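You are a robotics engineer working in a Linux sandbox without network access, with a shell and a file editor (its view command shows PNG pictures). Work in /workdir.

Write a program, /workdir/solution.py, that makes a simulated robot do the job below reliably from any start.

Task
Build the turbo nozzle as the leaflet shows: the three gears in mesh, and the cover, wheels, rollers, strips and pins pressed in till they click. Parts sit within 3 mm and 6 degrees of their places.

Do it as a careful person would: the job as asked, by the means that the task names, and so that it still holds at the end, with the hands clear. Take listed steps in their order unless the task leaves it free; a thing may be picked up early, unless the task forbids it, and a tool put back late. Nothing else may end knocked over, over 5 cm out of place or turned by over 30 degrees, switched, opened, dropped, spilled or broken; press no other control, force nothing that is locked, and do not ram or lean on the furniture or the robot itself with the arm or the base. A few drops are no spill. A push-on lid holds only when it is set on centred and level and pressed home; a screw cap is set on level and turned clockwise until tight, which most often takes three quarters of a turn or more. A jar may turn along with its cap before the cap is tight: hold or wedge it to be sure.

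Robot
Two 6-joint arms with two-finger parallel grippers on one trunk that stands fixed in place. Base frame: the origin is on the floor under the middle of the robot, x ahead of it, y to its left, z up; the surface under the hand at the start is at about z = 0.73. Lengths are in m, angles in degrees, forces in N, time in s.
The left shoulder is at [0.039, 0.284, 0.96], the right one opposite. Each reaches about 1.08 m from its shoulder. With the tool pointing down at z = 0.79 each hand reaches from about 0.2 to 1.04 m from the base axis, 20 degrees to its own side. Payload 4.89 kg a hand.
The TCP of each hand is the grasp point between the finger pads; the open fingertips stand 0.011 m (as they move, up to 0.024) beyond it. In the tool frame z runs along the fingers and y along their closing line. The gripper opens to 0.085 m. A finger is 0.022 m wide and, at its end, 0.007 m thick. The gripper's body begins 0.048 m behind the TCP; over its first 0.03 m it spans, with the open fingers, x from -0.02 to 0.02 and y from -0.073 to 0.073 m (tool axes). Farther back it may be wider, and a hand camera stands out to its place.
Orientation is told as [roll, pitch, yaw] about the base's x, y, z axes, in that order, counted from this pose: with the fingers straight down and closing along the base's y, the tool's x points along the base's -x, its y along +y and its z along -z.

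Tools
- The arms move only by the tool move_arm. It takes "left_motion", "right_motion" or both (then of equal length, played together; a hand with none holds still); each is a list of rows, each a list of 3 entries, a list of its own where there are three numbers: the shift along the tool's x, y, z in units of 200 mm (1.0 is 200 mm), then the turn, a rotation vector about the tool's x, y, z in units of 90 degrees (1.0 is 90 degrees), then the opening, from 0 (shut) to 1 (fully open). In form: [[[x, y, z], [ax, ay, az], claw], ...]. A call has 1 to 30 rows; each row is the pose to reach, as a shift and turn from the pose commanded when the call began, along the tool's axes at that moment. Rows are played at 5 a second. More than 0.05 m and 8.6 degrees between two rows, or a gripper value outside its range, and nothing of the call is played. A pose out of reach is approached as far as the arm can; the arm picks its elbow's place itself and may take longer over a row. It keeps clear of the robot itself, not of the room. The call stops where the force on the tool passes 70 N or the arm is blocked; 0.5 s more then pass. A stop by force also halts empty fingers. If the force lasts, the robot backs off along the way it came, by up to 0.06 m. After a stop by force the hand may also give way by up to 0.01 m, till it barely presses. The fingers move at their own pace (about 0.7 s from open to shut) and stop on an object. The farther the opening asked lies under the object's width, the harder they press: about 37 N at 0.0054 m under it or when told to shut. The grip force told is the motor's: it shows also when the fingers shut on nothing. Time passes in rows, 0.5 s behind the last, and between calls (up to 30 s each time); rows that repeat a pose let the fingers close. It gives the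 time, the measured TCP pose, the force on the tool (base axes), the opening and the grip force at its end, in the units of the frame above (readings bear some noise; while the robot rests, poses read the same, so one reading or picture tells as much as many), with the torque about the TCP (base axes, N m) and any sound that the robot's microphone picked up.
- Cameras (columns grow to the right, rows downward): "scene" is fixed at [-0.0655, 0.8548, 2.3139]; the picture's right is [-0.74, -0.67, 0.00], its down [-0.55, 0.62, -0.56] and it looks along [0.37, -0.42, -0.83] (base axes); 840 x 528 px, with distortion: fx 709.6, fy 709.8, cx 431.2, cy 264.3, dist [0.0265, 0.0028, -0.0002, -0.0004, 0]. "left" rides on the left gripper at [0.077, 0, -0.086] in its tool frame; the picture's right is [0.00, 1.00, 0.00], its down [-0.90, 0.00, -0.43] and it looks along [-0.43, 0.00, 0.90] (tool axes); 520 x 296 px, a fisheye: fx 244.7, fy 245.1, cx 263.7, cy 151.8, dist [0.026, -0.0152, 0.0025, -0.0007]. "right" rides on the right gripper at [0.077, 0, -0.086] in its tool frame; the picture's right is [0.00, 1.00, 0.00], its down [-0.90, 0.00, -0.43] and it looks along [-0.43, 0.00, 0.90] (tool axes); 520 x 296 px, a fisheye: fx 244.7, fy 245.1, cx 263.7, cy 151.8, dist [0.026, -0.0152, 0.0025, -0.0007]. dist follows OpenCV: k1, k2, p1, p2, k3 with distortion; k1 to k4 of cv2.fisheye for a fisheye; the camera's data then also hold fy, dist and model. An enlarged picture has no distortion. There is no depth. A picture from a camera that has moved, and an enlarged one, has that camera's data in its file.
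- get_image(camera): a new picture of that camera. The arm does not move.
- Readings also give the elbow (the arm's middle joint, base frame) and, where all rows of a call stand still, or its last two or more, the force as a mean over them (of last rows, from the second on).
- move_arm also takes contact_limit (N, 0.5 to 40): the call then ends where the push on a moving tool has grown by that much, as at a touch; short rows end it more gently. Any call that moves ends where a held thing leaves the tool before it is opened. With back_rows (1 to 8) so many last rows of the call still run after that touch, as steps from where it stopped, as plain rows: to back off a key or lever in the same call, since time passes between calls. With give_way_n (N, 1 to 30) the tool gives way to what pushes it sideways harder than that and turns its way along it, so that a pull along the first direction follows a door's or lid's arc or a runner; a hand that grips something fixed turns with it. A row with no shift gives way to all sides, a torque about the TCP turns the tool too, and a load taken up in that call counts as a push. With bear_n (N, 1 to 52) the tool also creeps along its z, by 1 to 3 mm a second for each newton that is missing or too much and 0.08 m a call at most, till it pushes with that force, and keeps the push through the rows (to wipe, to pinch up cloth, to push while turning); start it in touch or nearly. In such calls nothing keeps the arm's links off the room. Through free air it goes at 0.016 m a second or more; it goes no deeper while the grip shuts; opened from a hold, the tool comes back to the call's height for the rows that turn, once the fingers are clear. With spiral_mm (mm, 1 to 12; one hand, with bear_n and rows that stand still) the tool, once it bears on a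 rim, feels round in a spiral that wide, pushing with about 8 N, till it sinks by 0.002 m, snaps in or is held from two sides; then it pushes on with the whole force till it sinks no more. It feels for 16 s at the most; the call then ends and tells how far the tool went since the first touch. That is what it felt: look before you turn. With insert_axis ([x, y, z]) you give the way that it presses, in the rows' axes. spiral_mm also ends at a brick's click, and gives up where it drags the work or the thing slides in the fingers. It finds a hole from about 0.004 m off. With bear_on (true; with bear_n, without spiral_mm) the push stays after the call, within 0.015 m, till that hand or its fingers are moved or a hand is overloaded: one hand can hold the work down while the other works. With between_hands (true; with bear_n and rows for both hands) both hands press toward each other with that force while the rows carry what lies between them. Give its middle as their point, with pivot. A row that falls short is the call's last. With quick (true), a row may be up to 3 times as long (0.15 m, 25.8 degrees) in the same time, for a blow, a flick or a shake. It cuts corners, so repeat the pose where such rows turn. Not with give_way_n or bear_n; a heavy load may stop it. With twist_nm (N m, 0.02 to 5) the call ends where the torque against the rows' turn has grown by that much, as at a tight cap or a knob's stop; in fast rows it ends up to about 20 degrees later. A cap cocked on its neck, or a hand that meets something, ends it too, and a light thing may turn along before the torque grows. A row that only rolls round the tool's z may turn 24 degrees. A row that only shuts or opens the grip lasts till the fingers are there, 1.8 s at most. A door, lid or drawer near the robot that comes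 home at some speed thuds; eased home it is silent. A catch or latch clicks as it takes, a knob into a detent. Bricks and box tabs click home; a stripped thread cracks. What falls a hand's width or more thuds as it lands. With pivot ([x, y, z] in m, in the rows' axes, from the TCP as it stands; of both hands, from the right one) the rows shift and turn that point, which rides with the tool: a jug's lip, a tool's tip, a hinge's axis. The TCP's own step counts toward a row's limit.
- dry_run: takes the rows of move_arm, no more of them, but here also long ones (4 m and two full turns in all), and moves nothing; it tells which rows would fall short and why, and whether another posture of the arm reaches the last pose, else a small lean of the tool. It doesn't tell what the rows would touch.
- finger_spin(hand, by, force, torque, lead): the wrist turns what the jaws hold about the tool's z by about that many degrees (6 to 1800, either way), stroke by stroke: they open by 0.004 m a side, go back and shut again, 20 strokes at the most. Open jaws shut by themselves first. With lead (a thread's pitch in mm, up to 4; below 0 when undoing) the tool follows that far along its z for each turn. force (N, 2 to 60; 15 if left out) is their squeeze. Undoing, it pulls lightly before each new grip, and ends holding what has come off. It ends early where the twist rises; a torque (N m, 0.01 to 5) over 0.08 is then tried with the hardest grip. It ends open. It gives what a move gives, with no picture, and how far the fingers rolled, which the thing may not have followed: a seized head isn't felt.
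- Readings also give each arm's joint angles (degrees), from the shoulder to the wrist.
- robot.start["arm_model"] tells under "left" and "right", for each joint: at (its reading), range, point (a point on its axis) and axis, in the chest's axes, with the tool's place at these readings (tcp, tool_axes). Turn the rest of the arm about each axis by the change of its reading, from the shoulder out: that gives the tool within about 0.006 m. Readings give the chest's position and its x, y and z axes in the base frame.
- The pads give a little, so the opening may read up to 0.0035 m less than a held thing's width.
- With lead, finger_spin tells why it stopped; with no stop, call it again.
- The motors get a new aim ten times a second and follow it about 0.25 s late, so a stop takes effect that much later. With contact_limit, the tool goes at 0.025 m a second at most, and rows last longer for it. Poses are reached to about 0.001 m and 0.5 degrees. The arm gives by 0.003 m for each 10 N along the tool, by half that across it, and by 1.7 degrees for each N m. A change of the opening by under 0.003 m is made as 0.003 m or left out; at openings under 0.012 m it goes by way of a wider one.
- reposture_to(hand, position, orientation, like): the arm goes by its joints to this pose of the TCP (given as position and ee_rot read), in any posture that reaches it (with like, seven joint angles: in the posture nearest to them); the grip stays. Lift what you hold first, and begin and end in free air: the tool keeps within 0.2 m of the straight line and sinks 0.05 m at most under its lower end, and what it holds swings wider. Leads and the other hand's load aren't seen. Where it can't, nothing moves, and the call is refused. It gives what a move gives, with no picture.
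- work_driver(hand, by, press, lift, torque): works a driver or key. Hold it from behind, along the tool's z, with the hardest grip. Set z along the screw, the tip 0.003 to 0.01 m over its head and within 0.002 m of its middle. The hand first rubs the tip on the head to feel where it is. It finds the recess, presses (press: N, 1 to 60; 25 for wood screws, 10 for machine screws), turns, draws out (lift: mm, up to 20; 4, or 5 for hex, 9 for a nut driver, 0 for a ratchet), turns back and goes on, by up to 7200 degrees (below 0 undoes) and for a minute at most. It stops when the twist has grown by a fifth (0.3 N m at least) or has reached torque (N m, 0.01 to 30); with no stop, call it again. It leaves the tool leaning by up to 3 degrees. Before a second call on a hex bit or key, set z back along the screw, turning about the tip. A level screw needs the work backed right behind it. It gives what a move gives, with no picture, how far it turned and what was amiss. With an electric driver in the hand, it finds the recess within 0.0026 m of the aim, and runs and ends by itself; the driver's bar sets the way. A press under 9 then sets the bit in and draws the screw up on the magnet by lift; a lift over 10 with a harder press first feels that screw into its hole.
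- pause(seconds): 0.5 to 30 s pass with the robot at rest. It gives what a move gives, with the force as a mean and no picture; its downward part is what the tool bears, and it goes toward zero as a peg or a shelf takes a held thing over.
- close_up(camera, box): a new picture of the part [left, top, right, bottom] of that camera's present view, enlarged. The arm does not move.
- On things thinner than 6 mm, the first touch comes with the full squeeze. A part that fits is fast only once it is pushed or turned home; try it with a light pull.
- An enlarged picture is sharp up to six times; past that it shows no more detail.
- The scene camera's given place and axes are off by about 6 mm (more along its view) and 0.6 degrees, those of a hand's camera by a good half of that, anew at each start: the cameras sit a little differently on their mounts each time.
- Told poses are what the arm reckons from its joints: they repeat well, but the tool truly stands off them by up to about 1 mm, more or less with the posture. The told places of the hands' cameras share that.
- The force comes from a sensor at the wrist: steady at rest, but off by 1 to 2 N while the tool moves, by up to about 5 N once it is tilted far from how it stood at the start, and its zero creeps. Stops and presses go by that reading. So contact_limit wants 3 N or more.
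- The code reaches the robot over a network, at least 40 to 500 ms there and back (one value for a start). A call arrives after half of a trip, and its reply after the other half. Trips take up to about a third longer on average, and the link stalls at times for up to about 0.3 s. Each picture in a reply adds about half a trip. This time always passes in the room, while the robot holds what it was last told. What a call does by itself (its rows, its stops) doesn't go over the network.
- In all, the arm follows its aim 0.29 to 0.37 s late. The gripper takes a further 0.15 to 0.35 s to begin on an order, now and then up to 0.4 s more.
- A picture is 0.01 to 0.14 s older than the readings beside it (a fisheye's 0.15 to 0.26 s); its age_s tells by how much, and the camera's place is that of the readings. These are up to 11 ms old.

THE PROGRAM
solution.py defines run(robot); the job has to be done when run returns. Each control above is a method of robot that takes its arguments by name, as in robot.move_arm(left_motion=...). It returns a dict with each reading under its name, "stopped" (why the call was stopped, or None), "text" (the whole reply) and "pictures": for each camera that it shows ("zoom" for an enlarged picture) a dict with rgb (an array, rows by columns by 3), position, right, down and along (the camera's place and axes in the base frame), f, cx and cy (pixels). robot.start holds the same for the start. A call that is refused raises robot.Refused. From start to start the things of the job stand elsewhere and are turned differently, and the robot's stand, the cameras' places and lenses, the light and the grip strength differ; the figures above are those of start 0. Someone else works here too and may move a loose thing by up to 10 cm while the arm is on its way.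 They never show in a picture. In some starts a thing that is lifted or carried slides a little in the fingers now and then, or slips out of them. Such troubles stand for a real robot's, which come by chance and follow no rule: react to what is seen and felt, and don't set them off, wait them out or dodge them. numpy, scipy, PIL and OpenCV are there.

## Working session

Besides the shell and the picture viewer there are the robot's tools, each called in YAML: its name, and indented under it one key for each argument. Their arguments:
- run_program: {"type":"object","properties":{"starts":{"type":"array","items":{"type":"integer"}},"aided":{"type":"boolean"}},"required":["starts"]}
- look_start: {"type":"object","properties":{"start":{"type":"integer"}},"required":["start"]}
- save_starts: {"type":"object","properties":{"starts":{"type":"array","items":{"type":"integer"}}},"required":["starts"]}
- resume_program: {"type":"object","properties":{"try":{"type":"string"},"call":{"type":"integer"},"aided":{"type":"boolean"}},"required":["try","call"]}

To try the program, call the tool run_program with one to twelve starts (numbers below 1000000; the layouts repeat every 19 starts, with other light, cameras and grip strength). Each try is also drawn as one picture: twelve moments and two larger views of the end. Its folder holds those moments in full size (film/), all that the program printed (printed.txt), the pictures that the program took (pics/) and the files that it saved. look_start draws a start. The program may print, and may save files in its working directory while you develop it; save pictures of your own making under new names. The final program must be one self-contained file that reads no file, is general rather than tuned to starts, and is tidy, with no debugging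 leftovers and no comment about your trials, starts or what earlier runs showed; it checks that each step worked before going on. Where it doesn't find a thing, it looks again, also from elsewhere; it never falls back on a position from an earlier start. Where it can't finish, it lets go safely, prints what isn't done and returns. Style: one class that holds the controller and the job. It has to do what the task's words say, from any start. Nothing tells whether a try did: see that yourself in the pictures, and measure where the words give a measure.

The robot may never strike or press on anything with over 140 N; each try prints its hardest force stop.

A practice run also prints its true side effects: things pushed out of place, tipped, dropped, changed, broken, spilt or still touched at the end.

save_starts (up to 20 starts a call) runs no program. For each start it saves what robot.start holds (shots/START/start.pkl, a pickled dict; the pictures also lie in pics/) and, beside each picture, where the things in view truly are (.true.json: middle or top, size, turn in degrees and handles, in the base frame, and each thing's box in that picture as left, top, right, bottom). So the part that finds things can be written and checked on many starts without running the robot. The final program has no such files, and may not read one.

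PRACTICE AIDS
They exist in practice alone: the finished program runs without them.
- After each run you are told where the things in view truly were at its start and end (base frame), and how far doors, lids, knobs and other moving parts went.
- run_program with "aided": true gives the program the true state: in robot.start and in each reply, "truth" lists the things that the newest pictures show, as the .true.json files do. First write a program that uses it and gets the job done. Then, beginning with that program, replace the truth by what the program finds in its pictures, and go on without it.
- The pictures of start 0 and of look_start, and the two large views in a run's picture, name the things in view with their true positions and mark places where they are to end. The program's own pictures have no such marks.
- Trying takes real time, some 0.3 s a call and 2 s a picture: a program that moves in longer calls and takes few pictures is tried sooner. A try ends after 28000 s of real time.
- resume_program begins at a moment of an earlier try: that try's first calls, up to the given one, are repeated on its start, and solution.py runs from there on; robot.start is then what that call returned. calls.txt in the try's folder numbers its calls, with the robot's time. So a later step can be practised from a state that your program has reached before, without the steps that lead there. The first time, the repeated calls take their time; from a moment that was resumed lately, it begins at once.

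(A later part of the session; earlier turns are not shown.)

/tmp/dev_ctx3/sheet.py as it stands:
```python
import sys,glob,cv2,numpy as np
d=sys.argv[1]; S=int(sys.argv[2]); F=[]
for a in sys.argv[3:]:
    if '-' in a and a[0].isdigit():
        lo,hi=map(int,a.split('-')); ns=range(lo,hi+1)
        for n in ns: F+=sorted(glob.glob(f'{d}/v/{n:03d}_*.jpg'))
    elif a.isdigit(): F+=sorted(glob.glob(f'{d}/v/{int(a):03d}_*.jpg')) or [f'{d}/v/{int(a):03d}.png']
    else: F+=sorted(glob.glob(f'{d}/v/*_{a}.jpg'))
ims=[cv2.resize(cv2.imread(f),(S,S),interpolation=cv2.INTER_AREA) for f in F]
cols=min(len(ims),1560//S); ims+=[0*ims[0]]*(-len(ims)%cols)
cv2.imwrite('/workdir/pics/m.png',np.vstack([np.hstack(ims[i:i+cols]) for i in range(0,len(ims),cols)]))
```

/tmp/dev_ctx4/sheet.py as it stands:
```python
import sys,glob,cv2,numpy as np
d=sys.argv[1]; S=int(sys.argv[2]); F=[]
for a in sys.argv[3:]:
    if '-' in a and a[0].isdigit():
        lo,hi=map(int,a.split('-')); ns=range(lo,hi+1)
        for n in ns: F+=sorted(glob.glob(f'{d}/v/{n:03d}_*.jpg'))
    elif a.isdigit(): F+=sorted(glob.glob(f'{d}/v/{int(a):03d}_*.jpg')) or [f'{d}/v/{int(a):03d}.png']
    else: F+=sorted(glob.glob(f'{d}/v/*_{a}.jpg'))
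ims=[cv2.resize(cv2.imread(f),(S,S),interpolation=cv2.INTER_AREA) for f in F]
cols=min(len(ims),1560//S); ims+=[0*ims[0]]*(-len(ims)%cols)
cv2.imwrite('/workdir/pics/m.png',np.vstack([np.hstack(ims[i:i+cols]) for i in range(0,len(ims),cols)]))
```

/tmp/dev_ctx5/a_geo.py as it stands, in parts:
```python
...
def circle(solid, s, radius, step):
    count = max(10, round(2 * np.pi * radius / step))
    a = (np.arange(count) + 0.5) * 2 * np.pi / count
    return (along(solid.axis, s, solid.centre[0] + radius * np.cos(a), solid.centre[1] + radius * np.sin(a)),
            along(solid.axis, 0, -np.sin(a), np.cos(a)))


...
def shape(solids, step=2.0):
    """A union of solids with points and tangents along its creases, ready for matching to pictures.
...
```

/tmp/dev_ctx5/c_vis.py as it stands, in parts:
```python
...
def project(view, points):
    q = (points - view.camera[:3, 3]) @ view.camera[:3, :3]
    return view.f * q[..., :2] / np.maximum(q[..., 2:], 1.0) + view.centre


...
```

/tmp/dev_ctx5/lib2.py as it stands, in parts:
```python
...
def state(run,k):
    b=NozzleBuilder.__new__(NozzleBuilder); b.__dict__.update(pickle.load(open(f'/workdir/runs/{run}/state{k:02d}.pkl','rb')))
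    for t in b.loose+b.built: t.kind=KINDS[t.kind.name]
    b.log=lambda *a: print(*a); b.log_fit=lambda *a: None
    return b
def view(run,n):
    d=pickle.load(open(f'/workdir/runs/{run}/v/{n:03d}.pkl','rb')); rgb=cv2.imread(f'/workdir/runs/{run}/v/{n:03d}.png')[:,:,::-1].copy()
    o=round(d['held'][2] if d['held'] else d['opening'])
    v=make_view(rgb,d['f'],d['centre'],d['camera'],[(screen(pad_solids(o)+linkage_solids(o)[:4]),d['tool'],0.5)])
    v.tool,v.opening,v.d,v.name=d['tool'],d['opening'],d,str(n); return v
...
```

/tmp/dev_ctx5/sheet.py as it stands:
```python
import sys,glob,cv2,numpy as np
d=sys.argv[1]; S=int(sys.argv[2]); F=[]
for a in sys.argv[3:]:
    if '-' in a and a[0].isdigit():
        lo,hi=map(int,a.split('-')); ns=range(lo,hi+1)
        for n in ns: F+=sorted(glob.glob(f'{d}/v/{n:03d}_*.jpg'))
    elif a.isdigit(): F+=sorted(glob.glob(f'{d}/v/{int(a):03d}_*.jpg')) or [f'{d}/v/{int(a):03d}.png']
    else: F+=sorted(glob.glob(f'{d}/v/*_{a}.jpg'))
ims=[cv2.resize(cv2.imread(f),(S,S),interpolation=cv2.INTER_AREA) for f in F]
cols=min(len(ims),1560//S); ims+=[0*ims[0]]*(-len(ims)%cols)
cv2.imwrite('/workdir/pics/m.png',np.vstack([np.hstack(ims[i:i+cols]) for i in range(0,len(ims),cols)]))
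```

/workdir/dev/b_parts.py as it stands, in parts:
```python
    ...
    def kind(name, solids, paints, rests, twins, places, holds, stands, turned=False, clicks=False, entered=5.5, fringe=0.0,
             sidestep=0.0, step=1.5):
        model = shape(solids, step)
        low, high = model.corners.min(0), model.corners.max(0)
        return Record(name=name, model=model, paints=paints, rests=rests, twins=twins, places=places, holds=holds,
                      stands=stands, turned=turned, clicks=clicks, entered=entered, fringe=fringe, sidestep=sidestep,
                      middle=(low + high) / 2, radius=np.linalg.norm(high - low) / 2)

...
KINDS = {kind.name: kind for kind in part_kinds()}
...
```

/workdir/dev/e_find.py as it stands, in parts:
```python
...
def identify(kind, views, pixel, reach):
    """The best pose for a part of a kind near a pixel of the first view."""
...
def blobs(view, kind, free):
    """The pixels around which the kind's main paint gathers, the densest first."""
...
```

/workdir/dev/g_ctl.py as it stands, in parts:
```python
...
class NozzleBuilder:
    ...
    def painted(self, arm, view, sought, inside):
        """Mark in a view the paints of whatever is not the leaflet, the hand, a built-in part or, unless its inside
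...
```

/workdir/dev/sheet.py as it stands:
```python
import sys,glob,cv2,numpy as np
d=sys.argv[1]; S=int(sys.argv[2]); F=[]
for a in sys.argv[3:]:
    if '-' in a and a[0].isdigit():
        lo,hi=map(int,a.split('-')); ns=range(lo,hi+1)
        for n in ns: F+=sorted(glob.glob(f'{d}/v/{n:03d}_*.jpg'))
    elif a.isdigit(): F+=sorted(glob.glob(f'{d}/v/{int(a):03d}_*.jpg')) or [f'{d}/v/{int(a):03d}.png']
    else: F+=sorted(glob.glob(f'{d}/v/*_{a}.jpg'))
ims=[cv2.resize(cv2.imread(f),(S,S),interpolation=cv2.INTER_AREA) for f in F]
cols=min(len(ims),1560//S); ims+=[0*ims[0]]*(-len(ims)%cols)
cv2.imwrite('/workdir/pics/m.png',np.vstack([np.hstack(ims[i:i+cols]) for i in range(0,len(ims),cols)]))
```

```bash
cd /workdir; cat dev/c_vis.py; cat dev/b_parts.py
```

```text
# ---------------------------------------------------------------- matching shapes to pictures

def project(view, points):
    q = (points - view.camera[:3, 3]) @ view.camera[:3, :3]
    return view.f * q[..., :2] / np.maximum(q[..., 2:], 1.0) + view.centre


def sight_lines(view, pixels):
    pixels = np.asarray(pixels, float)
    q = np.concatenate([(pixels - view.centre) / view.f, np.ones(pixels.shape[:-1] + (1,))], -1)
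    return q @ view.camera[:3, :3].T


def on_level(view, pixels, height):
    rays = sight_lines(view, pixels)
    return view.camera[:3, 3] + rays * (height - view.camera[2, 3]) / np.minimum(rays[..., 2:], -1e-3)


def in_picture(view, pixels, border=4):
    return np.all((pixels > border) & (pixels < np.array(view.rgb.shape[1::-1]) - 1 - border), -1)


def visible_lines(model, T, view):
    """The contour points of a placed shape that the view can see, in the shape's frame."""
    eye = carry(inverse(T), view.camera[:3, 3])
    points, tangents = contours(model, eye)
    keep = in_picture(view, project(view, carry(T, points)))
    keep &= np.abs(np.sum(tangents * unit(points - eye), 1)) < 0.95
    points, tangents = points[keep], tangents[keep]
    keep = ~hidden(model, points, eye)
    points, tangents = points[keep], tangents[keep]
    for other, place, margin in view.screens:
        if other is not model:
            back = inverse(place)
            keep = ~hidden(other, carry(back @ T, points), carry(back, view.camera[:3, 3]), margin)
            points, tangents = points[keep], tangents[keep]
    return points, tangents


def drawn_lines(view, T, points, tangents):
    """Where contour points fall in the picture, and the picture's normals of their lines."""
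    pixels = project(view, carry(T, points))
    ahead = unit(project(view, carry(T, points + 0.2 * tangents)) - pixels)
    return pixels, np.c_[-ahead[:, 1], ahead[:, 0]]


def edge_offsets(view, pixels, normals, reach):
    """For each point the offset along its normal to the likeliest edge, and how clear that edge is."""
    steps = np.arange(-int(reach) - 3, int(reach) + 4)
    sideways = np.c_[normals[:, 1], -normals[:, 0]]
    line = pixels[:, None] + steps[:, None] * normals[:, None]
    samples = sum(cv2.remap(view.smooth, (line + k * sideways[:, None]).astype(np.float32), None,
                            cv2.INTER_LINEAR, borderMode=cv2.BORDER_REPLICATE) for k in (-3, -1, 1, 3)) / 4
    slope = np.linalg.norm(samples[:, 2:] - samples[:, :-2], axis=-1) / 2
    left, middle, right = slope[:, :-2], slope[:, 1:-1], slope[:, 2:]
    clear = np.clip(middle / view.grain - 1, 0, None) * (middle >= left) * (middle >= right)
    clear = clear / (clear + 2)
    best = np.argmax(clear * np.exp(-0.7 * (steps[2:-2] / reach) ** 2), 1)
    left, middle, right, clear = (a[np.arange(len(best)), best] for a in (left, middle, right, clear))
    return steps[2:-2][best] + np.clip(0.5 * (right - left) / (2 * middle - left - right + 1e-6), -0.5, 0.5), clear


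def pixel_motion(view, T, points, normals):
    """How far each contour point moves along its normal for a step of the pose, in pixels."""
    world = carry(T, points)
    q = (world - view.camera[:3, 3]) @ view.camera[:3, :3]
    gain = view.f / q[:, 2:] * np.c_[normals, -np.sum(normals * q[:, :2], 1) / q[:, 2]] @ view.camera[:3, :3].T
    return np.c_[gain, np.radians(np.cross(world - T[:3, 3], gain))]


def refine(model, T, views, reaches, slack=(10, 10, 10, 20, 20, 20), anchor=None):
    """Pull a placed shape onto the edges in the views. Reaches are search widths in mm, coarse to fine;
    slack tells how far (mm, degrees) the pose is likely to lie from the anchor. The share tells how much of the
    outline has met an edge; in the even share, lines of each direction count alike, however short they are."""
    anchor = T if anchor is None else anchor
    prior = belief(slack) if np.ndim(slack) == 1 else slack
    weight, hits = prior, []
    for reach in reaches:
        seen = [(view, *visible_lines(model, T, view)) for view in views]
        seen = [item for item in seen if len(item[1]) > 3]
        for _ in range(2):
            rows, hits = [], []
            for view, points, tangents in seen:
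                scale = view.f / np.linalg.norm(carry(T, points.mean(0)) - view.camera[:3, 3])
                width = max(reach * scale, 2.0)
                pixels, normals = drawn_lines(view, T, points, tangents)
                offsets, clear = edge_offsets(view, pixels, normals, width)
                rows.append(np.c_[pixel_motion(view, T, points, normals) / width, offsets / width,
                                  clear * min(width, 4.0) ** 2 / 2])
                hits.append(np.c_[clear * np.exp(-0.5 * (offsets / max(0.3 * scale, 1.2)) ** 2), normals])
            if not rows:
                break
            rows = np.vstack(rows)
            motion, offsets, clear = rows[:, :6], rows[:, 6], rows[:, 7]
            step = np.zeros(6)
            for spread in (0.7, 0.4, 0.3):
                trust = clear / (1 + ((offsets - motion @ step) / spread) ** 2) ** 2
                weight = (motion.T * trust) @ motion + prior
                step = np.linalg.solve(weight, (motion.T * trust) @ offsets + prior @ difference(T, anchor))
            T = nudged(T, step)
    hits, normals = np.hsplit(np.vstack(hits or [np.array([0.0, 1, 0])]), [1])
    rarity = np.sum(normals @ np.linalg.inv(normals.T @ normals + 3 * np.eye(2)) * normals, 1)
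    return Record(T=T, weight=weight - prior, total=len(hits), share=hits.mean(), even_share=rarity @ hits[:, 0] / rarity.sum())


def edge_maps(view, blur):
    """How clearly an edge of each of eight directions passes near each pixel."""
    blur = round(blur * 2) / 2
    if blur not in view.maps:
        dx, dy = (cv2.Sobel(view.smooth, cv2.CV_32F, *d, scale=0.125) for d in ((1, 0), (0, 1)))
        xx, yy, xy = (np.einsum('ijk,ijk->ij', a, b) for a, b in ((dx, dx), (dy, dy), (dx, dy)))
        xx, yy, xy = (cv2.GaussianBlur(a, (0, 0), 1.0) for a in (xx, yy, xy))
        strength = np.sqrt(np.hypot(xx - yy, 2 * xy))
        clear = np.clip(strength / view.grain - 1, 0, None)
        clear = clear / (clear + 2) * (strength > 0.8 * cv2.dilate(strength, np.ones((3, 3))))
        heading = np.arctan2(2 * xy, xx - yy)
        size = 2 * int(blur / 2) + 1
        maps = [cv2.dilate(clear * np.maximum(np.cos(heading - k * np.pi / 4), 0) ** 3, np.ones((size, size)))
                for k in range(8)]
        view.maps[blur] = np.stack([cv2.GaussianBlur(m.astype(np.float32), (0, 0), blur / 2) for m in maps])
    return view.maps[blur]


def slide_scores(view, pixels, normals, shifts, blur):
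    """The edge support of drawn lines for each of some shifts in the picture."""
    maps = edge_maps(view, blur)
    bins = np.rint(np.arctan2(normals[:, 1], normals[:, 0]) * 8 / np.pi).astype(int) % 8
    height, width = maps.shape[1:]
    columns = np.clip(np.rint(pixels[:, 0]).astype(int) + shifts[:, :1], 0, width - 1)
    rows = np.clip(np.rint(pixels[:, 1]).astype(int) + shifts[:, 1:], 0, height - 1)
    return maps.ravel()[(bins * height + rows) * width + columns].sum(1)


def square_of_shifts(reach, step):
    ticks = np.rint(np.arange(-np.ceil(reach / step), np.ceil(reach / step) + 1) * step).astype(int)
    return np.stack(np.meshgrid(ticks, ticks), -1).reshape(-1, 2)


def slide(model, T, view, reach):
    """The placed shape, moved across the view by up to reach mm to where it meets the most edges."""
    points, tangents = visible_lines(model, T, view)
    if len(points) < 4:
        return T
    every = 1 + len(points) // 700
    depth = (carry(T, points.mean(0)) - view.camera[:3, 3]) @ view.camera[:3, 2]
    step = max(1.0, reach * view.f / depth / 14)
    shifts = square_of_shifts(reach * view.f / depth, step)
    scores = slide_scores(view, *drawn_lines(view, T, points[::every], tangents[::every]), shifts, max(2.0, step))
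    return shift(view.camera[:3, :2] @ shifts[np.argmax(scores)] * depth / view.f) @ T


def relocate(model, T, views, prior, reaches, turns=()):
    """Match a shape that should be at a pose but may have shifted by up to the longest of some reaches, or turned."""
    view, tried, fits = views[-1], [], []

    def attempt(starts):
        for start in starts:
            if all(np.abs(difference(start, other)).max() > 0.7 for other in tried):
                fit = refine(model, start, views, (1.3, 0.8, 0.5, 0.4), prior, T)
                step = difference(T, fit.T)
                fit.merit = fit.even_share - 0.02 * np.log1p(step @ prior @ step)
                tried.extend([start, fit.T])
                fits.append(fit)
        return max(fits, key=lambda fit: fit.merit)

    attempt([T] + [slide(model, T, view, reach) for reach in reaches])
    best = attempt([slide(model, nudged(T, np.r_[0, 0, 0, angles]), view, reaches[-1]) for angles in turns])
    return attempt([shift(offset * axis) @ best.T for axis in view.camera[:3, :2].T for offset in (-1.6, 1.6, -3.2, 3.2)])


def belief(slack, axes=np.eye(3)):
    """A prior for a pose that is likely off by so many mm along, and degrees about, some axes."""
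    axes = np.kron(np.eye(2), axes)
    return axes @ np.diag(1 / np.square(slack)) @ axes.T


def make_view(rgb, f, centre, camera, screens=()):
    smooth = cv2.GaussianBlur(np.sqrt(rgb.astype(np.float32) + 4) * 24, (0, 0), 0.9)
    grain = np.percentile(np.linalg.norm(smooth[::3, 2::3][:, :150] - smooth[::3, 0::3][:, :150], axis=-1), 30)
    return Record(rgb=rgb, smooth=smooth, grain=max(0.7, 0.9 * grain), f=f, centre=np.array(centre, float),
                  camera=camera, screens=list(screens), maps={}, sought=None)


def camera_offset(views):
    """From pictures of the fingertips, in the tool's frame: the pose in which the pads appear, and how well they fit."""
    ticks = np.arange(-11, 11.1, 0.6, dtype=np.float32)
    offsets = np.stack(np.meshgrid(ticks, ticks, ticks), -1).reshape(-1, 3)
    pads = [shape(pad_solids(view.opening), 1.0) for view in views]
    view = views[len(views) // 2]
    points, tangents = (a[::4] for a in visible_lines(pads[len(views) // 2], np.eye(4), view))
    normals = drawn_lines(view, np.eye(4), points, tangents)[1]
    bins = np.rint(np.arctan2(normals[:, 1], normals[:, 0]) * 8 / np.pi).astype(int) % 8
    scores = 0
    for point, direction in zip(points, bins):
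        pixels = np.clip(np.rint(project(view, point + offsets)).astype(int), 0, np.array(view.rgb.shape[1::-1]) - 1)
        scores = scores + edge_maps(view, 2.5)[direction, pixels[:, 1], pixels[:, 0]]
    T = shift(offsets[np.argmax(scores)])
    fits = [refine(pad, T, [view], (0.6, 0.4, 0.3, 0.3), (5, 5, 5, 0.4, 0.4, 0.4)) for pad, view in zip(pads, views)]
    weight = np.diag([0, 0, 0, 1, 1, 1]) / 0.3 ** 2 + sum(fit.weight for fit in fits)
    pull = sum(fit.weight @ difference(T, fit.T) for fit in fits)
    return nudged(T, np.linalg.solve(weight + 1e-6 * np.eye(6), pull)), min(fit.share for fit in fits)


def flat_hold(axis, width, u, v, middle=0.0, where=None, cost=0.0):
    """A way to hold a part: the jaws close along an axis and touch it within the ranges u and v of the other two."""
    u, v = (a.ravel() for a in np.meshgrid(*(np.linspace(low, high, int(high - low) + 1) for low, high in (u, v))))
    keep = np.ones(len(u), bool) if where is None else where(u, v)
    return Record(axis=axis, width=width, cost=cost, contact=along(axis, middle, u[keep], v[keep]))


def rim_hold(radius, low, high):
    return flat_hold(0, 2 * radius, (low, high), (0, 0))


def face_hold(width, radius):
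    return flat_hold(1, width, (-radius, radius), (-radius, radius), where=lambda u, v: np.hypot(u, v) < radius)


def end_hold(length, middle=0.0):
    return flat_hold(1, length, (-1, 1), (-1, 1), middle, cost=4.0)


def part_kinds():
    """For each kind of part: its shape, its paints, the ways it may lie, its symmetries, its places in the
    housing, the ways to hold it and the ways to set it down, the handiest first."""
    flat_ways = [np.eye(3), spin(X, 90), spin(Y, 90), spin(X, 180)]
    round_ways = [np.eye(3), spin(X, 90), spin(X, 65)]
    half_turn = [np.eye(3), spin(Z, 180)]

    def kind(name, solids, paints, rests, twins, places, holds, stands, turned=False, clicks=False, entered=5.5, fringe=0.0,
             sidestep=0.0, step=1.5):
        model = shape(solids, step)
        low, high = model.corners.min(0), model.corners.max(0)
        return Record(name=name, model=model, paints=paints, rests=rests, twins=twins, places=places, holds=holds,
                      stands=stands, turned=turned, clicks=clicks, entered=entered, fringe=fringe, sidestep=sidestep,
                      middle=(low + high) / 2, radius=np.linalg.norm(high - low) / 2)

    sole = [box((-28, -25), (-110, 110), (-12.6, 9.7))]
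    for s in (-1, 1):
        sole += [box((s * 15, s * 28), (-110, 110), (9.7, 12.7)), box((-15, 15), (s * 88, s * 110), (9.7, 12.7)),
                 box((-25, 25), (s * 107, s * 110), (-12.6, 9.7)), box((25, 28), (s * 55, s * 110), (-12.6, 9.7)),
                 lathe(2, [(-12.6, 12.5), (-8.7, 12.5)], (0, s * 122), bores=[(-8.7, 7)]),
                 box((s * 17.5, s * 25.5), (-40, 40), (12.7, 13.3))]
    cover = [box((-26, 26), (-50, 50), (13.5, 16.4)), box((23.1, 26), (-50, 50), (-16.4, 13.5))]
    cover += [box((-26, 23.1), (s * 47.1, s * 50), (-16.4, 13.5)) for s in (-1, 1)]
    upright = [np.eye(3)]
    return [
        kind('bearing block', fork(0, 0, 13, 4.4, 1, 17, 13, -17, 1.4), ['white'], flat_ways, half_turn,
             [shift(0, s * 97, 20) for s in (1, -1)],
             [flat_hold(0, 26, (-6.5, 6.5), (-17, 17)),
              flat_hold(1, 13, (-13, 13), (-17, 17), where=lambda u, v: (np.abs(u) > 4.4) | (v < 1))], flat_ways[:3]),
        kind('idler gear', [disc(12.4, -4, 4), rod(3, -9.5, 9.5)], ['white'], round_ways + [spin(X, 45)], half_turn,
             [shift(30.6, -34, 25)], [rim_hold(12.7, -4, 4), face_hold(8, 12), end_hold(19)], upright, turned=True, step=1.2),
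        kind('turbine', [disc(20, -15.6, 15.6), rod(3.5, -30, 23), disc(7.3, -38, -30)], ['yellow'],
             [spin(X, angle) for angle in (0, 20, 65, -60, -90)], upright, [shift(52.1, -0.3, 25)],
             [rim_hold(20, -15, 15), face_hold(31.2, 19)], upright, turned=True),
        kind('brush roll', [disc(12.2, -86.4, 86.4), disc(8, -90, 90), rod(4, -103, 103), disc(16.4, -38, -30)],
             ['orange'], upright, upright, [shift(0, 0, 25)], [rim_hold(15, -16, 16)], upright, turned=True, entered=4.0,
             fringe=2.5, step=2),
        kind('cover', cover, ['glass'], flat_ways + [spin(Y, -90)], upright, [shift(55, 0, 32.9)],
             [flat_hold(0, 52, (-16, 16), (13.5, 16.4))], upright + [spin(Y, 90)], clicks=True, entered=8.5,
             sidestep=0.2, step=1.8),
        kind('roller', [rod(9, -10, 10, 1.2), rod(2.5, -15.5, 15.5)], ['blue'], round_ways[:2] + [spin(X, 50)], half_turn,
             [shift(-39, s * 80, 34.6) for s in (1, -1)], [rim_hold(9, -8.8, 8.8), end_hold(31)], upright,
             turned=True, clicks=True, entered=6.0, step=1.2),
        kind('bristle strip', [box((-5.6, 5.6), (-35, 35), (-10, 10)), box((-3, 3), (-32.8, 32.8), (10, 24))], ['black'],
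             upright + [spin(Y, angle) for angle in (90, 65, 115)] + [spin(X, s * 18) @ spin(Y, 90) for s in (1, -1)],
             half_turn, [shift(36, s * 92, 21) for s in (1, -1)],
             [flat_hold(0, 11.6, (-20, 20), (-10, 10)), flat_hold(1, 70, (-5.6, 5.6), (-10, 10), cost=2.0)],
             upright + [spin(Y, 90)], clicks=True, entered=4.4, step=1.2),
        kind('wheel', [rod(19, -6, 6, 1.5, bores=[(-6, 13), (6, 13)]), rod(3, -11.5, 11.5)], ['black', 'grey'],
             round_ways, half_turn, [shift(70.1, s * 88, 27) for s in (1, -1)],
             [rim_hold(19, -4.5, 4.5), face_hold(12, 17.5), end_hold(23)], upright, turned=True, clicks=True,
             entered=6.0),
        kind('sole', sole, ['red', 'black', 'grey', 'white'], upright, upright, [shift(0, 0, 29.3)],
             [flat_hold(0, 13, (-16, 16), (9.7, 12.7), middle=-21.5), flat_hold(0, 56, (-16, 16), (9.7, 12.7))],
             upright, entered=2.5, sidestep=-1.2, step=2),
        kind('lock pin', [lathe(1, [(-9, 8.8), (7.5, 8.8), (9, 7.4)]), lathe(1, [(-23, 1.6), (-21.1, 2.9), (-9, 2.9)])],
             ['red'], [spin(X, angle) for angle in (0, 90, -90, 22, -25)], upright,
             [pose(spin(X, 90), (0, s * 122, 29.9)) for s in (1, -1)], [rim_hold(8.8, -9, 7.5), end_hold(32, -7)], upright,
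             turned=True, clicks=True, entered=11.5, step=1.2),
    ]


KINDS = {kind.name: kind for kind in part_kinds()}
HOUSING, TRAY = shape(housing_solids() + fence_solids()), shape(housing_solids())
FENCES, HOLDERS = screen(fence_solids()), screen(holder_solids())
```

```bash
cd /workdir; ls runs/021_start61/v | sed -n 1,200p | tr '\n' ' ' | cut -c1-1500; python3 dev/sheet.py runs/021_start61 500 031_inspect 032_pregrip 034_inspect 035_pregrip 052_inspect 053_pregrip 2>&1 | tail -3
```

```text
001.pkl 001.png 002.pkl 002.png 003.pkl 003.png 004.pkl 004.png 005.pkl 005.png 006.pkl 006.png 007.pkl 007.png 008.pkl 008.png 009.pkl 009.png 010.pkl 010.png 011.pkl 011.png 012.pkl 012.png 013.pkl 013.png 014.pkl 014.png 015.pkl 015.png 016.pkl 016.png 017.pkl 017.png 018.pkl 018.png 019.pkl 019.png 020.pkl 020.png 021.pkl 021.png 021_inspect.jpg 022.pkl 022.png 023.pkl 023.png 023_pregrip.jpg 024.pkl 024.png 025.pkl 025.png 025_align.jpg 026.pkl 026.png 026_seated.jpg 027.pkl 027.png 027_inspect.jpg 028.pkl 028.png 029.pkl 029.png 030.pkl 030.png 030_inspect.jpg 031.pkl 031.png 032.pkl 032.png 032_pregrip.jpg 033.pkl 033.png 033_inspect.jpg 034.pkl 034.png 035.pkl 035.png 035_pregrip.jpg 036.pkl 036.png 036_inspect.jpg 037.pkl 037.png 038.pkl 038.png 038_pregrip.jpg 039.pkl 039.png 039_inspect.jpg 040.pkl 040.png 041.pkl 041.png 041_pregrip.jpg 042.pkl 042.png 042_inspect.jpg 043.pkl 043.png 044.pkl 044.png 044_pregrip.jpg 045.pkl 045.png 045_inspect.jpg 046.pkl 046.png 047.pkl 047.png 047_pregrip.jpg 048.pkl 048.png 048_inspect.jpg 049.pkl 049.png 050.pkl 050.png 050_pregrip.jpg 051.pkl 051.png 051_inspect.jpg 052.pkl 052.png 053.pkl 053.png 053_pregrip.jpg 054.pkl 054.png 054_inspect.jpg 055.pkl 055.png 056.pkl 056.png 056_pregrip.jpg 057.pkl 057.png 057_inspect.jpg 058.pkl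 058.png 059.pkl 059.png 059_pregrip.jpg 
    cols=min(len(ims),1560//S); ims+=[0*ims[0]]*(-len(ims)%cols)
                                        ~~~^^^
IndexError: list index out of range
```

```bash
cd /workdir; cat dev/sheet.py; python3 dev/sheet.py runs/021_start61 500 030_inspect.jpg 032_pregrip.jpg 033_inspect.jpg 035_pregrip.jpg 051_inspect.jpg 053_pregrip.jpg 2>&1 | tail -3
```

```text
import sys,glob,cv2,numpy as np
d=sys.argv[1]; S=int(sys.argv[2]); F=[]
for a in sys.argv[3:]:
    if '-' in a and a[0].isdigit():
        lo,hi=map(int,a.split('-')); ns=range(lo,hi+1)
        for n in ns: F+=sorted(glob.glob(f'{d}/v/{n:03d}_*.jpg'))
    elif a.isdigit(): F+=sorted(glob.glob(f'{d}/v/{int(a):03d}_*.jpg')) or [f'{d}/v/{int(a):03d}.png']
    else: F+=sorted(glob.glob(f'{d}/v/*_{a}.jpg'))
ims=[cv2.resize(cv2.imread(f),(S,S),interpolation=cv2.INTER_AREA) for f in F]
cols=min(len(ims),1560//S); ims+=[0*ims[0]]*(-len(ims)%cols)
cv2.imwrite('/workdir/pics/m.png',np.vstack([np.hstack(ims[i:i+cols]) for i in range(0,len(ims),cols)]))
    cols=min(len(ims),1560//S); ims+=[0*ims[0]]*(-len(ims)%cols)
                                        ~~~^^^
IndexError: list index out of range
```

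```bash
cd /workdir; python3 dev/sheet.py runs/021_start61 500 30 32 33 35 51 53 2>&1 | tail -3
```

```text
(no output)
```

View /workdir/pics/m.png

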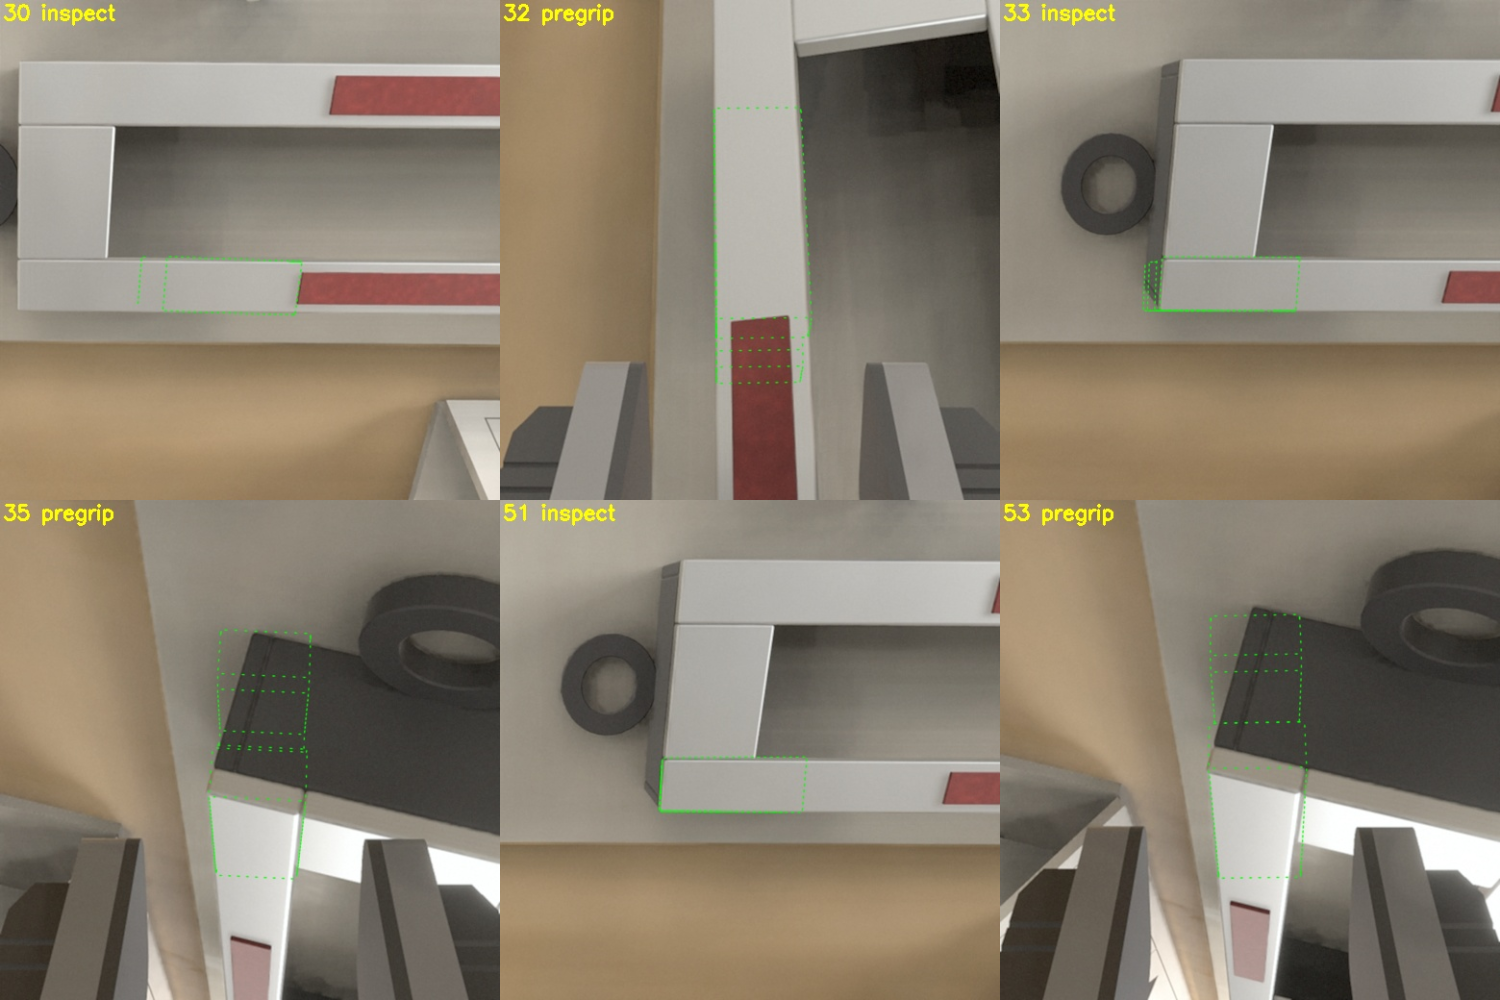

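```bash
cd /workdir; grep -E "scan|inspect" runs/021_start61/log.txt | head -12 | cut -c1-900; python3 dev/sheet.py runs/021_start61 500 7 8 17 27 28 29; cat dev/lib2.py; cat dev/t31.py; cat dev/h_dbg.py
```

```text
   29 scan [ 200 -130] [('lock pin', [73.0, -259.0, 8.0], 1.12), ('roller', [120.0, -291.0, 12.0], 0.89), ('wheel', [74.0, -179.0, 11.0], 1.09), ('wheel', [157.0, -293.0, 18.0], 0.75), ('bearing block', [200.0, -183.0, 16.0], 0.79), ('bearing block', [158.0, -161.0, 12.0], 0.7), ('idler gear', [205.0, -313.0, 11.0], 0.67), ('idler gear', [205.0, -186.0, 11.0], 0.65)] pic 7
   43 scan [ 200 -400] [('lock pin', [73.0, -259.0, 8.0], 1.1), ('roller', [123.0, -292.0, 8.0], 1.01), ('wheel', [50.0, -390.0, 10.0], 1.2), ('wheel', [50.0, -390.0, 10.0], 1.2), ('wheel', [157.0, -293.0, 18.0], 0.74), ('bearing block', [202.0, -327.0, 12.0], 0.85), ('bearing block', [201.0, -292.0, 12.0], 0.86), ('idler gear', [203.0, -284.0, 11.0], 0.65)] pic 8
   53 scan [ -70 -400] [('lock pin', [-87.0, -208.0, -2.0], 0.93), ('lock pin', [73.0, -259.0, 8.0], 1.1), ('bristle strip', [-143.0, -332.0, -8.0], 1.2), ('bristle strip', [-13.0, -216.0, 15.0], 1.0), ('wheel', [50.0, -390.0, 10.0], 1.17)] pic 9
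   63 scan [ -70 -130] [('lock pin', [74.0, -259.0, 8.0], 1.15), ('lock pin', [-86.0, -207.0, -2.0], 1.04), ('bristle strip', [-13.0, -208.0, 8.0], 1.14), ('wheel', [74.0, -178.0, 11.0], 1.14), ('bearing block', [-134.0, 34.0, 4.0], 0.81), ('idler gear', [-134.0, 37.0, -4.0], 1.25)] pic 10
   98 scan [200 130] [('brush roll', [217.0, 291.0, 11.0], 0.74), ('turbine', [100.0, 215.0, 19.0], 1.04), ('roller', [188.0, 98.0, 12.0], 0.97), ('wheel', [102.0, 30.0, 18.0], 0.75), ('bearing block', [62.0, 187.0, 12.0], 0.69), ('idler gear', [129.0, 307.0, 11.0], 0.86)] pic 17
  110 scan [200 400] [('brush roll', [228.0, 290.0, 15.0], 0.88), ('cover', [8.0, 273.0, 15.0], 0.74), ('bearing block', [43.0, 417.0, 4.0], 1.05)] pic 18
  116 scan [-70 400] [('cover', [8.0, 272.0, 16.0], 1.25), ('turbine', [101.0, 214.0, 19.0], 0.94), ('bearing block', [44.0, 417.0, 4.0], 0.93), ('idler gear', [47.0, 424.0, -1.0], 0.72)] pic 19
  122 scan [-70 130] [('cover', [7.0, 273.0, 14.0], 1.2), ('turbine', [101.0, 216.0, 19.0], 0.82), ('bearing block', [-133.0, 41.0, 4.0], 0.83), ('bearing block', [61.0, 190.0, 12.0], 0.97), ('idler gear', [-133.0, 38.0, -3.0], 1.31)] pic 20
  134 inspect bearing block -> bearing block [ 43.28 416.61   4.03] [ 0. -0.  1.] 0.70 0.71 0.29 -0.00 pic 22
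  175 inspect bearing block -> idler gear [ 59.3  180.35   7.28] [-0.05  0.88  0.47] 0.42 0.15 0.53 -1.20 pic 28
  180 scan [ 60.51 189.71] [('bearing block', [-131.0, 40.0, 4.0], 0.79), ('bearing block', [86.0, 276.0, 12.0], 0.82), ('bearing block', [61.0, 189.0, 12.0], 0.87), ('bearing block', [209.0, 321.0, 12.0], 0.64)] pic 29
  196 inspect bearing block -> bearing block [ 202.2  -293.22   13.59] [-0.98 -0.19 -0.07] 0.65 0.51 0.39 -0.56 pic 31
import pickle, sys, time, json, glob, os
for f in ('a_geo','b_models','b_parts','c_vis','d_kin','e_find','f_plan','g_ctl','devtools'): exec(compile(open(f'/workdir/dev/{f}.py').read(),f,'exec'))
np.set_printoptions(linewidth=200,suppress=True,precision=2); cv2.setNumThreads(1)
def state(run,k):
    b=NozzleBuilder.__new__(NozzleBuilder); b.__dict__.update(pickle.load(open(f'/workdir/runs/{run}/state{k:02d}.pkl','rb')))
    for t in b.loose+b.built: t.kind=KINDS[t.kind.name]
    b.log=lambda *a: print(*a); b.log_fit=lambda *a: None
    return b
def view(run,n):
    d=pickle.load(open(f'/workdir/runs/{run}/v/{n:03d}.pkl','rb')); rgb=cv2.imread(f'/workdir/runs/{run}/v/{n:03d}.png')[:,:,::-1].copy()
    o=round(d['held'][2] if d['held'] else d['opening'])
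    v=make_view(rgb,d['f'],d['centre'],d['camera'],[(screen(pad_solids(o)+linkage_solids(o)[:4]),d['tool'],0.5)])
    v.tool,v.opening,v.d,v.name=d['tool'],d['opening'],d,str(n); return v
def grid(ims,cols):
    ims=list(ims)+[0*ims[0]]*(-len(ims)%cols); return np.vstack([np.hstack(ims[i:i+cols]) for i in range(0,len(ims),cols)])
exec(open('/workdir/dev/lib2.py').read())
run='020_start54'; b=state(run,4); kind=KINDS['brush roll']; arm=b.arms[0]
th=b.wanted(kind)[0]; vs=[b.painted(arm,view(run,n),kind,False) for n in (45,46)]
f=b.recognise(th,vs); print(f.T[:3,3],f.score,f.share)
v=view(run,47); E=v.tool@shift(0,0,HOVER)@inverse(view(run,48).d['held'][1])
g=relocate(kind.model,E,[v],belief((1.2, 1.2, 0.5, 1.5, 1.5, 2.0)),(2,4,9)); print(difference(E,g.T),g.share)


import os, pickle, json, time
np.set_printoptions(linewidth=200, suppress=True, precision=2)


class Counting:
    def __init__(self, robot):
        self._robot, self.calls, self.start, self.Refused = robot, 0, robot.start, robot.Refused
    def __getattr__(self, name):
        f = getattr(self._robot, name)
        def call(**kw):
            self.calls += 1
            return f(**kw)
        return call


class Debug(NozzleBuilder):
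    def __init__(self, robot):
        robot = Counting(robot); self.t0 = time.time(); self.n = 0; self.was = False
        self.out = open('log.txt', 'w', buffering=1); os.makedirs('v', exist_ok=True)
        if RESUME:
            self.robot, self.state = robot, robot.start
            d = pickle.load(open(RESUME, 'rb')); robot.calls = d.pop('calls'); self.state = {**d.pop('state'), **robot.start}
            self.__dict__.update(d); self.was = True
            for t in self.loose + self.built: t.kind = KINDS[t.kind.name]
        else:
            super().__init__(robot)
    def prepare(self): return self.was or super().prepare()
    def pick_steps(self, steps): return steps
    def checkpoint(self, kind):
        d = {k: v for k, v in self.__dict__.items() if k not in ('robot', 'out', 't0', 'n', 'was', 'goal', 'idle')}; d['calls'] = self.robot.calls
        pickle.dump(d, open('state%02d.pkl' % len(self.built), 'wb'))
        self.log('=== step', len(self.built), kind and kind.name, 'call', self.robot.calls, 'real %.0f cpu %.0f' % (time.time() - self.t0, time.process_time()))
    def log(self, *a):
        print('%5.0f' % self.state['time'], *['%.2f' % v if isinstance(v, (float, np.floating)) else v for v in a], file=self.out)
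    def log_move(self, arm, goal, options):
        if self.state['stopped']: self.log('      stopped:', self.state['stopped'][:14 if 'contact_limit' in options else 150], options, difference(goal, self.tool(arm)))
        elif np.abs(difference(goal, self.tool(arm))).max() > 4 and abs(self.force(arm)[2]) < 6: self.log('      short', difference(goal, self.tool(arm)))
        for l in self.state['text'].split('\n'):
            if 'sound' in l.lower() or 'heard' in l.lower(): self.log('      ', l[:120])
    def log_touch(self, arm, name, goal=None):
        tq = np.array(self.state[arm.name + '_wrist_torque']); f = self.force(arm)
        if goal is not None: self.goal = goal
        if name is None: self.idle = (f, tq); return
        f, tq = f - self.idle[0], tq - self.idle[1]; R = arm.frame[:3, :3].T; f, tq = R @ f, R @ tq
        part = self.tool(arm) @ inverse(arm.held.grip); tq = tq + np.cross((self.tool(arm)[:3, 3] - part[:3, 3]) / 1000, f)
        self.log(name, difference(self.goal, self.tool(arm)), 'F', f.round(1), 'at', (1000 * np.array([-tq[1], tq[0]]) / f[2]).round() if f[2] > 1.5 else '', 'w %.1f' % self.width(arm))
    def log_view(self, arm, view):
        self.n += 1; view.n = self.n
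        cv2.imwrite('v/%03d.png' % self.n, view.rgb[:, :, ::-1])
        pickle.dump(dict(f=view.f, centre=view.centre, camera=view.camera, tool=view.tool, opening=view.opening, grey=arm.grey, held=arm.held and (arm.held.kind.name, arm.held.grip, arm.held.width),
                         built=[(t.kind.name, t.T) for t in self.built], leaflet=self.leaflet), open('v/%03d.pkl' % self.n, 'wb'))
    def log_fit(self, view, items, name):
        im = (255 * (view.rgb[:, :, ::-1] / 255.0) ** 0.65).astype(np.uint8).copy()
        for i, (m, T) in enumerate(items):
            p, t = visible_lines(m, T, view)
            if not len(p): continue
            for a, b in zip(*drawn_lines(view, T, p, t)):
                d = np.array([b[1], -b[0]]) * 1.2
                cv2.line(im, tuple(np.rint((a - d) * 16).astype(int)), tuple(np.rint((a + d) * 16).astype(int)), [(0, 255, 0), (255, 0, 255), (0, 0, 255)][i % 3], 1, cv2.LINE_AA, 4)
        cv2.putText(im, '%d %s' % (view.n, name), (3, 20), 0, 0.7, (0, 255, 255), 2)
        cv2.imwrite('v/%03d_%s.jpg' % (view.n, name), im); self.log('      picture', view.n, name) if False else None
    def log_plan(self, p):
        lean = lambda T: '%3.0f/%2.0f' % (np.degrees(np.arccos(min(1, -T[2, 2]))) * (1 if T[2, 0] >= -1e-3 else -1), np.degrees(np.arcsin(abs(T[2, 1]))))
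        self.log('plan', 'NONE' if p is None else '%s %s c%.1f w%.0f %s>%s open %.0f %.0f to %s tip %s' % (p.arm.name, 'final' if p.final else 'VIA', p.cost, p.width, lean(p.take.tool), lean(p.put.tool), p.take.opening, p.put.opening, p.put.part[:3, 3], carry(p.grip, Z * fingertip(p.width))), 'pic', self.n)
```

View /workdir/pics/m.png

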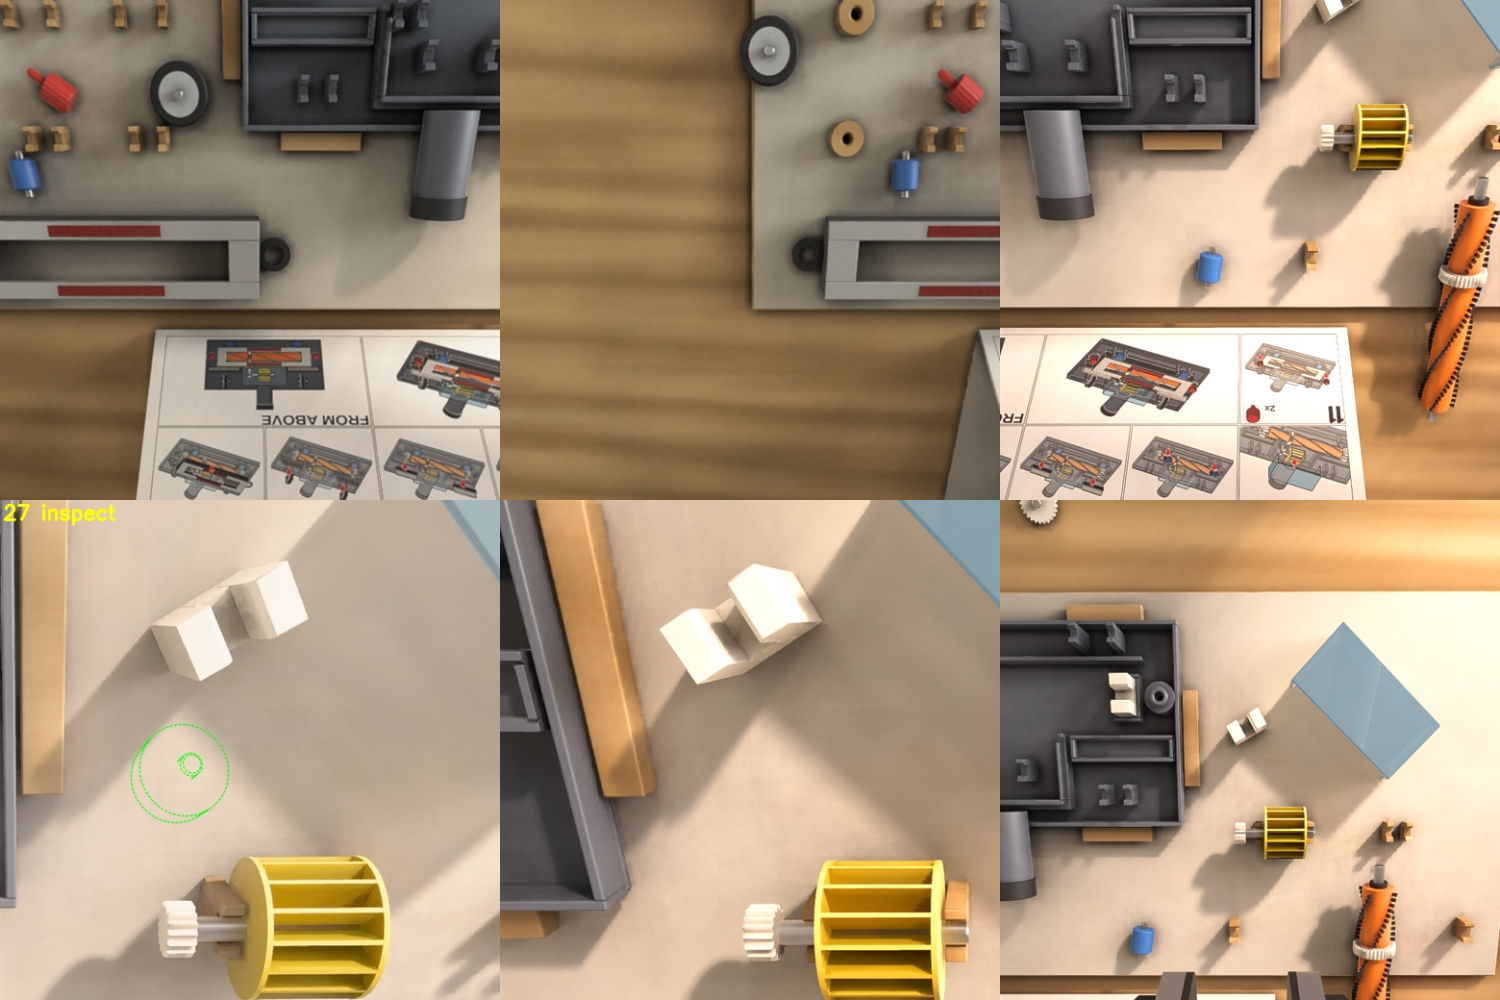

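```bash
cd /workdir; export OMP_NUM_THREADS=1 OPENBLAS_NUM_THREADS=1; cat > dev/t32.py <<'E'
exec(open('/workdir/dev/lib2.py').read())
run='021_start61'; b=state(run,1); kind=KINDS['bearing block']; arm=b.arms[0]
ims=[]
for n,s in ((20,None),(29,kind),(27,kind)):
    v=b.painted(arm,view(run,n),s,False)
    im=cv2.resize(v.rgb[:,:,::-1],(520,520)); 
    m=np.dstack([v.paints['white'],v.paints['whitish'],v.paints['pale']]).astype(np.uint8)*255; m[v.blocked]//=3
    m=cv2.resize(m,(520,520),interpolation=cv2.INTER_NEAREST)
    for p in blobs(v,kind,~v.blocked):
        t=identify(kind,[v],p,6+kind.radius/4); print(n,p,t.T[:3,3],'%.2f %.2f %.2f'%(t.score,t.share,t.paint))
        cv2.circle(im,tuple((p*520/v.rgb.shape[0]).astype(int)),6,(0,0,255),2)
    t=identify(kind,[v],project(v,np.array([20,188,17.])),10); print('  true',t.T[:3,3],'%.2f %.2f %.2f'%(t.score,t.share,t.paint))
    ims+=[np.vstack([im,m])]
cv2.imwrite('pics/m.png',np.hstack(ims))
E
python3 dev/t32.py
```

```text
20 [426.5 518.5] [105.56 260.67  11.94] 0.57 0.30 0.63
20 [138.5 202.5] [-133.4    41.23    4.05] 0.83 0.49 0.70
20 [338.5 462.5] [ 60.51 189.71  11.98] 0.97 0.60 0.72
20 [360.5 378.5] [-10.87 201.66  16.  ] 0.28 0.24 0.33
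  true [ 21.   189.6   12.01] 0.11 0.56 0.00
29 [390.5 314.5] [ 76.98 284.48  11.99] 0.80 0.54 0.53
29 [40.5  0.5] [-131.47   39.7     3.99] 0.79 0.59 0.61
29 [262.5 288.5] [ 61.32 189.21  12.01] 0.87 0.61 0.52
29 [212.5 422.5] [143.25 144.43  11.99] 0.60 0.38 0.45
29 [446.5 478.5] [208.59 320.55  11.99] 0.64 0.42 0.45
  true [  6.16 197.42  12.  ] 0.84 0.61 0.45
27 [198.5 292.5] [ 58.34 186.32  12.04] 0.62 0.39 0.58
27 [518.5 402.5] [ 97.41 276.27   5.76] 0.52 0.31 0.50
27 [290.5   0.5] [  8.24 196.63  11.88] 0.42 0.29 0.41
27 [518.5 518.5] [115.1  284.83  11.99] 0.26 0.48 0.23
27 [180.5 440.5] [105.01 191.63  16.13] 0.15 0.45 0.10
  true [  7.22 194.62  12.04] 0.54 0.36 0.45
```

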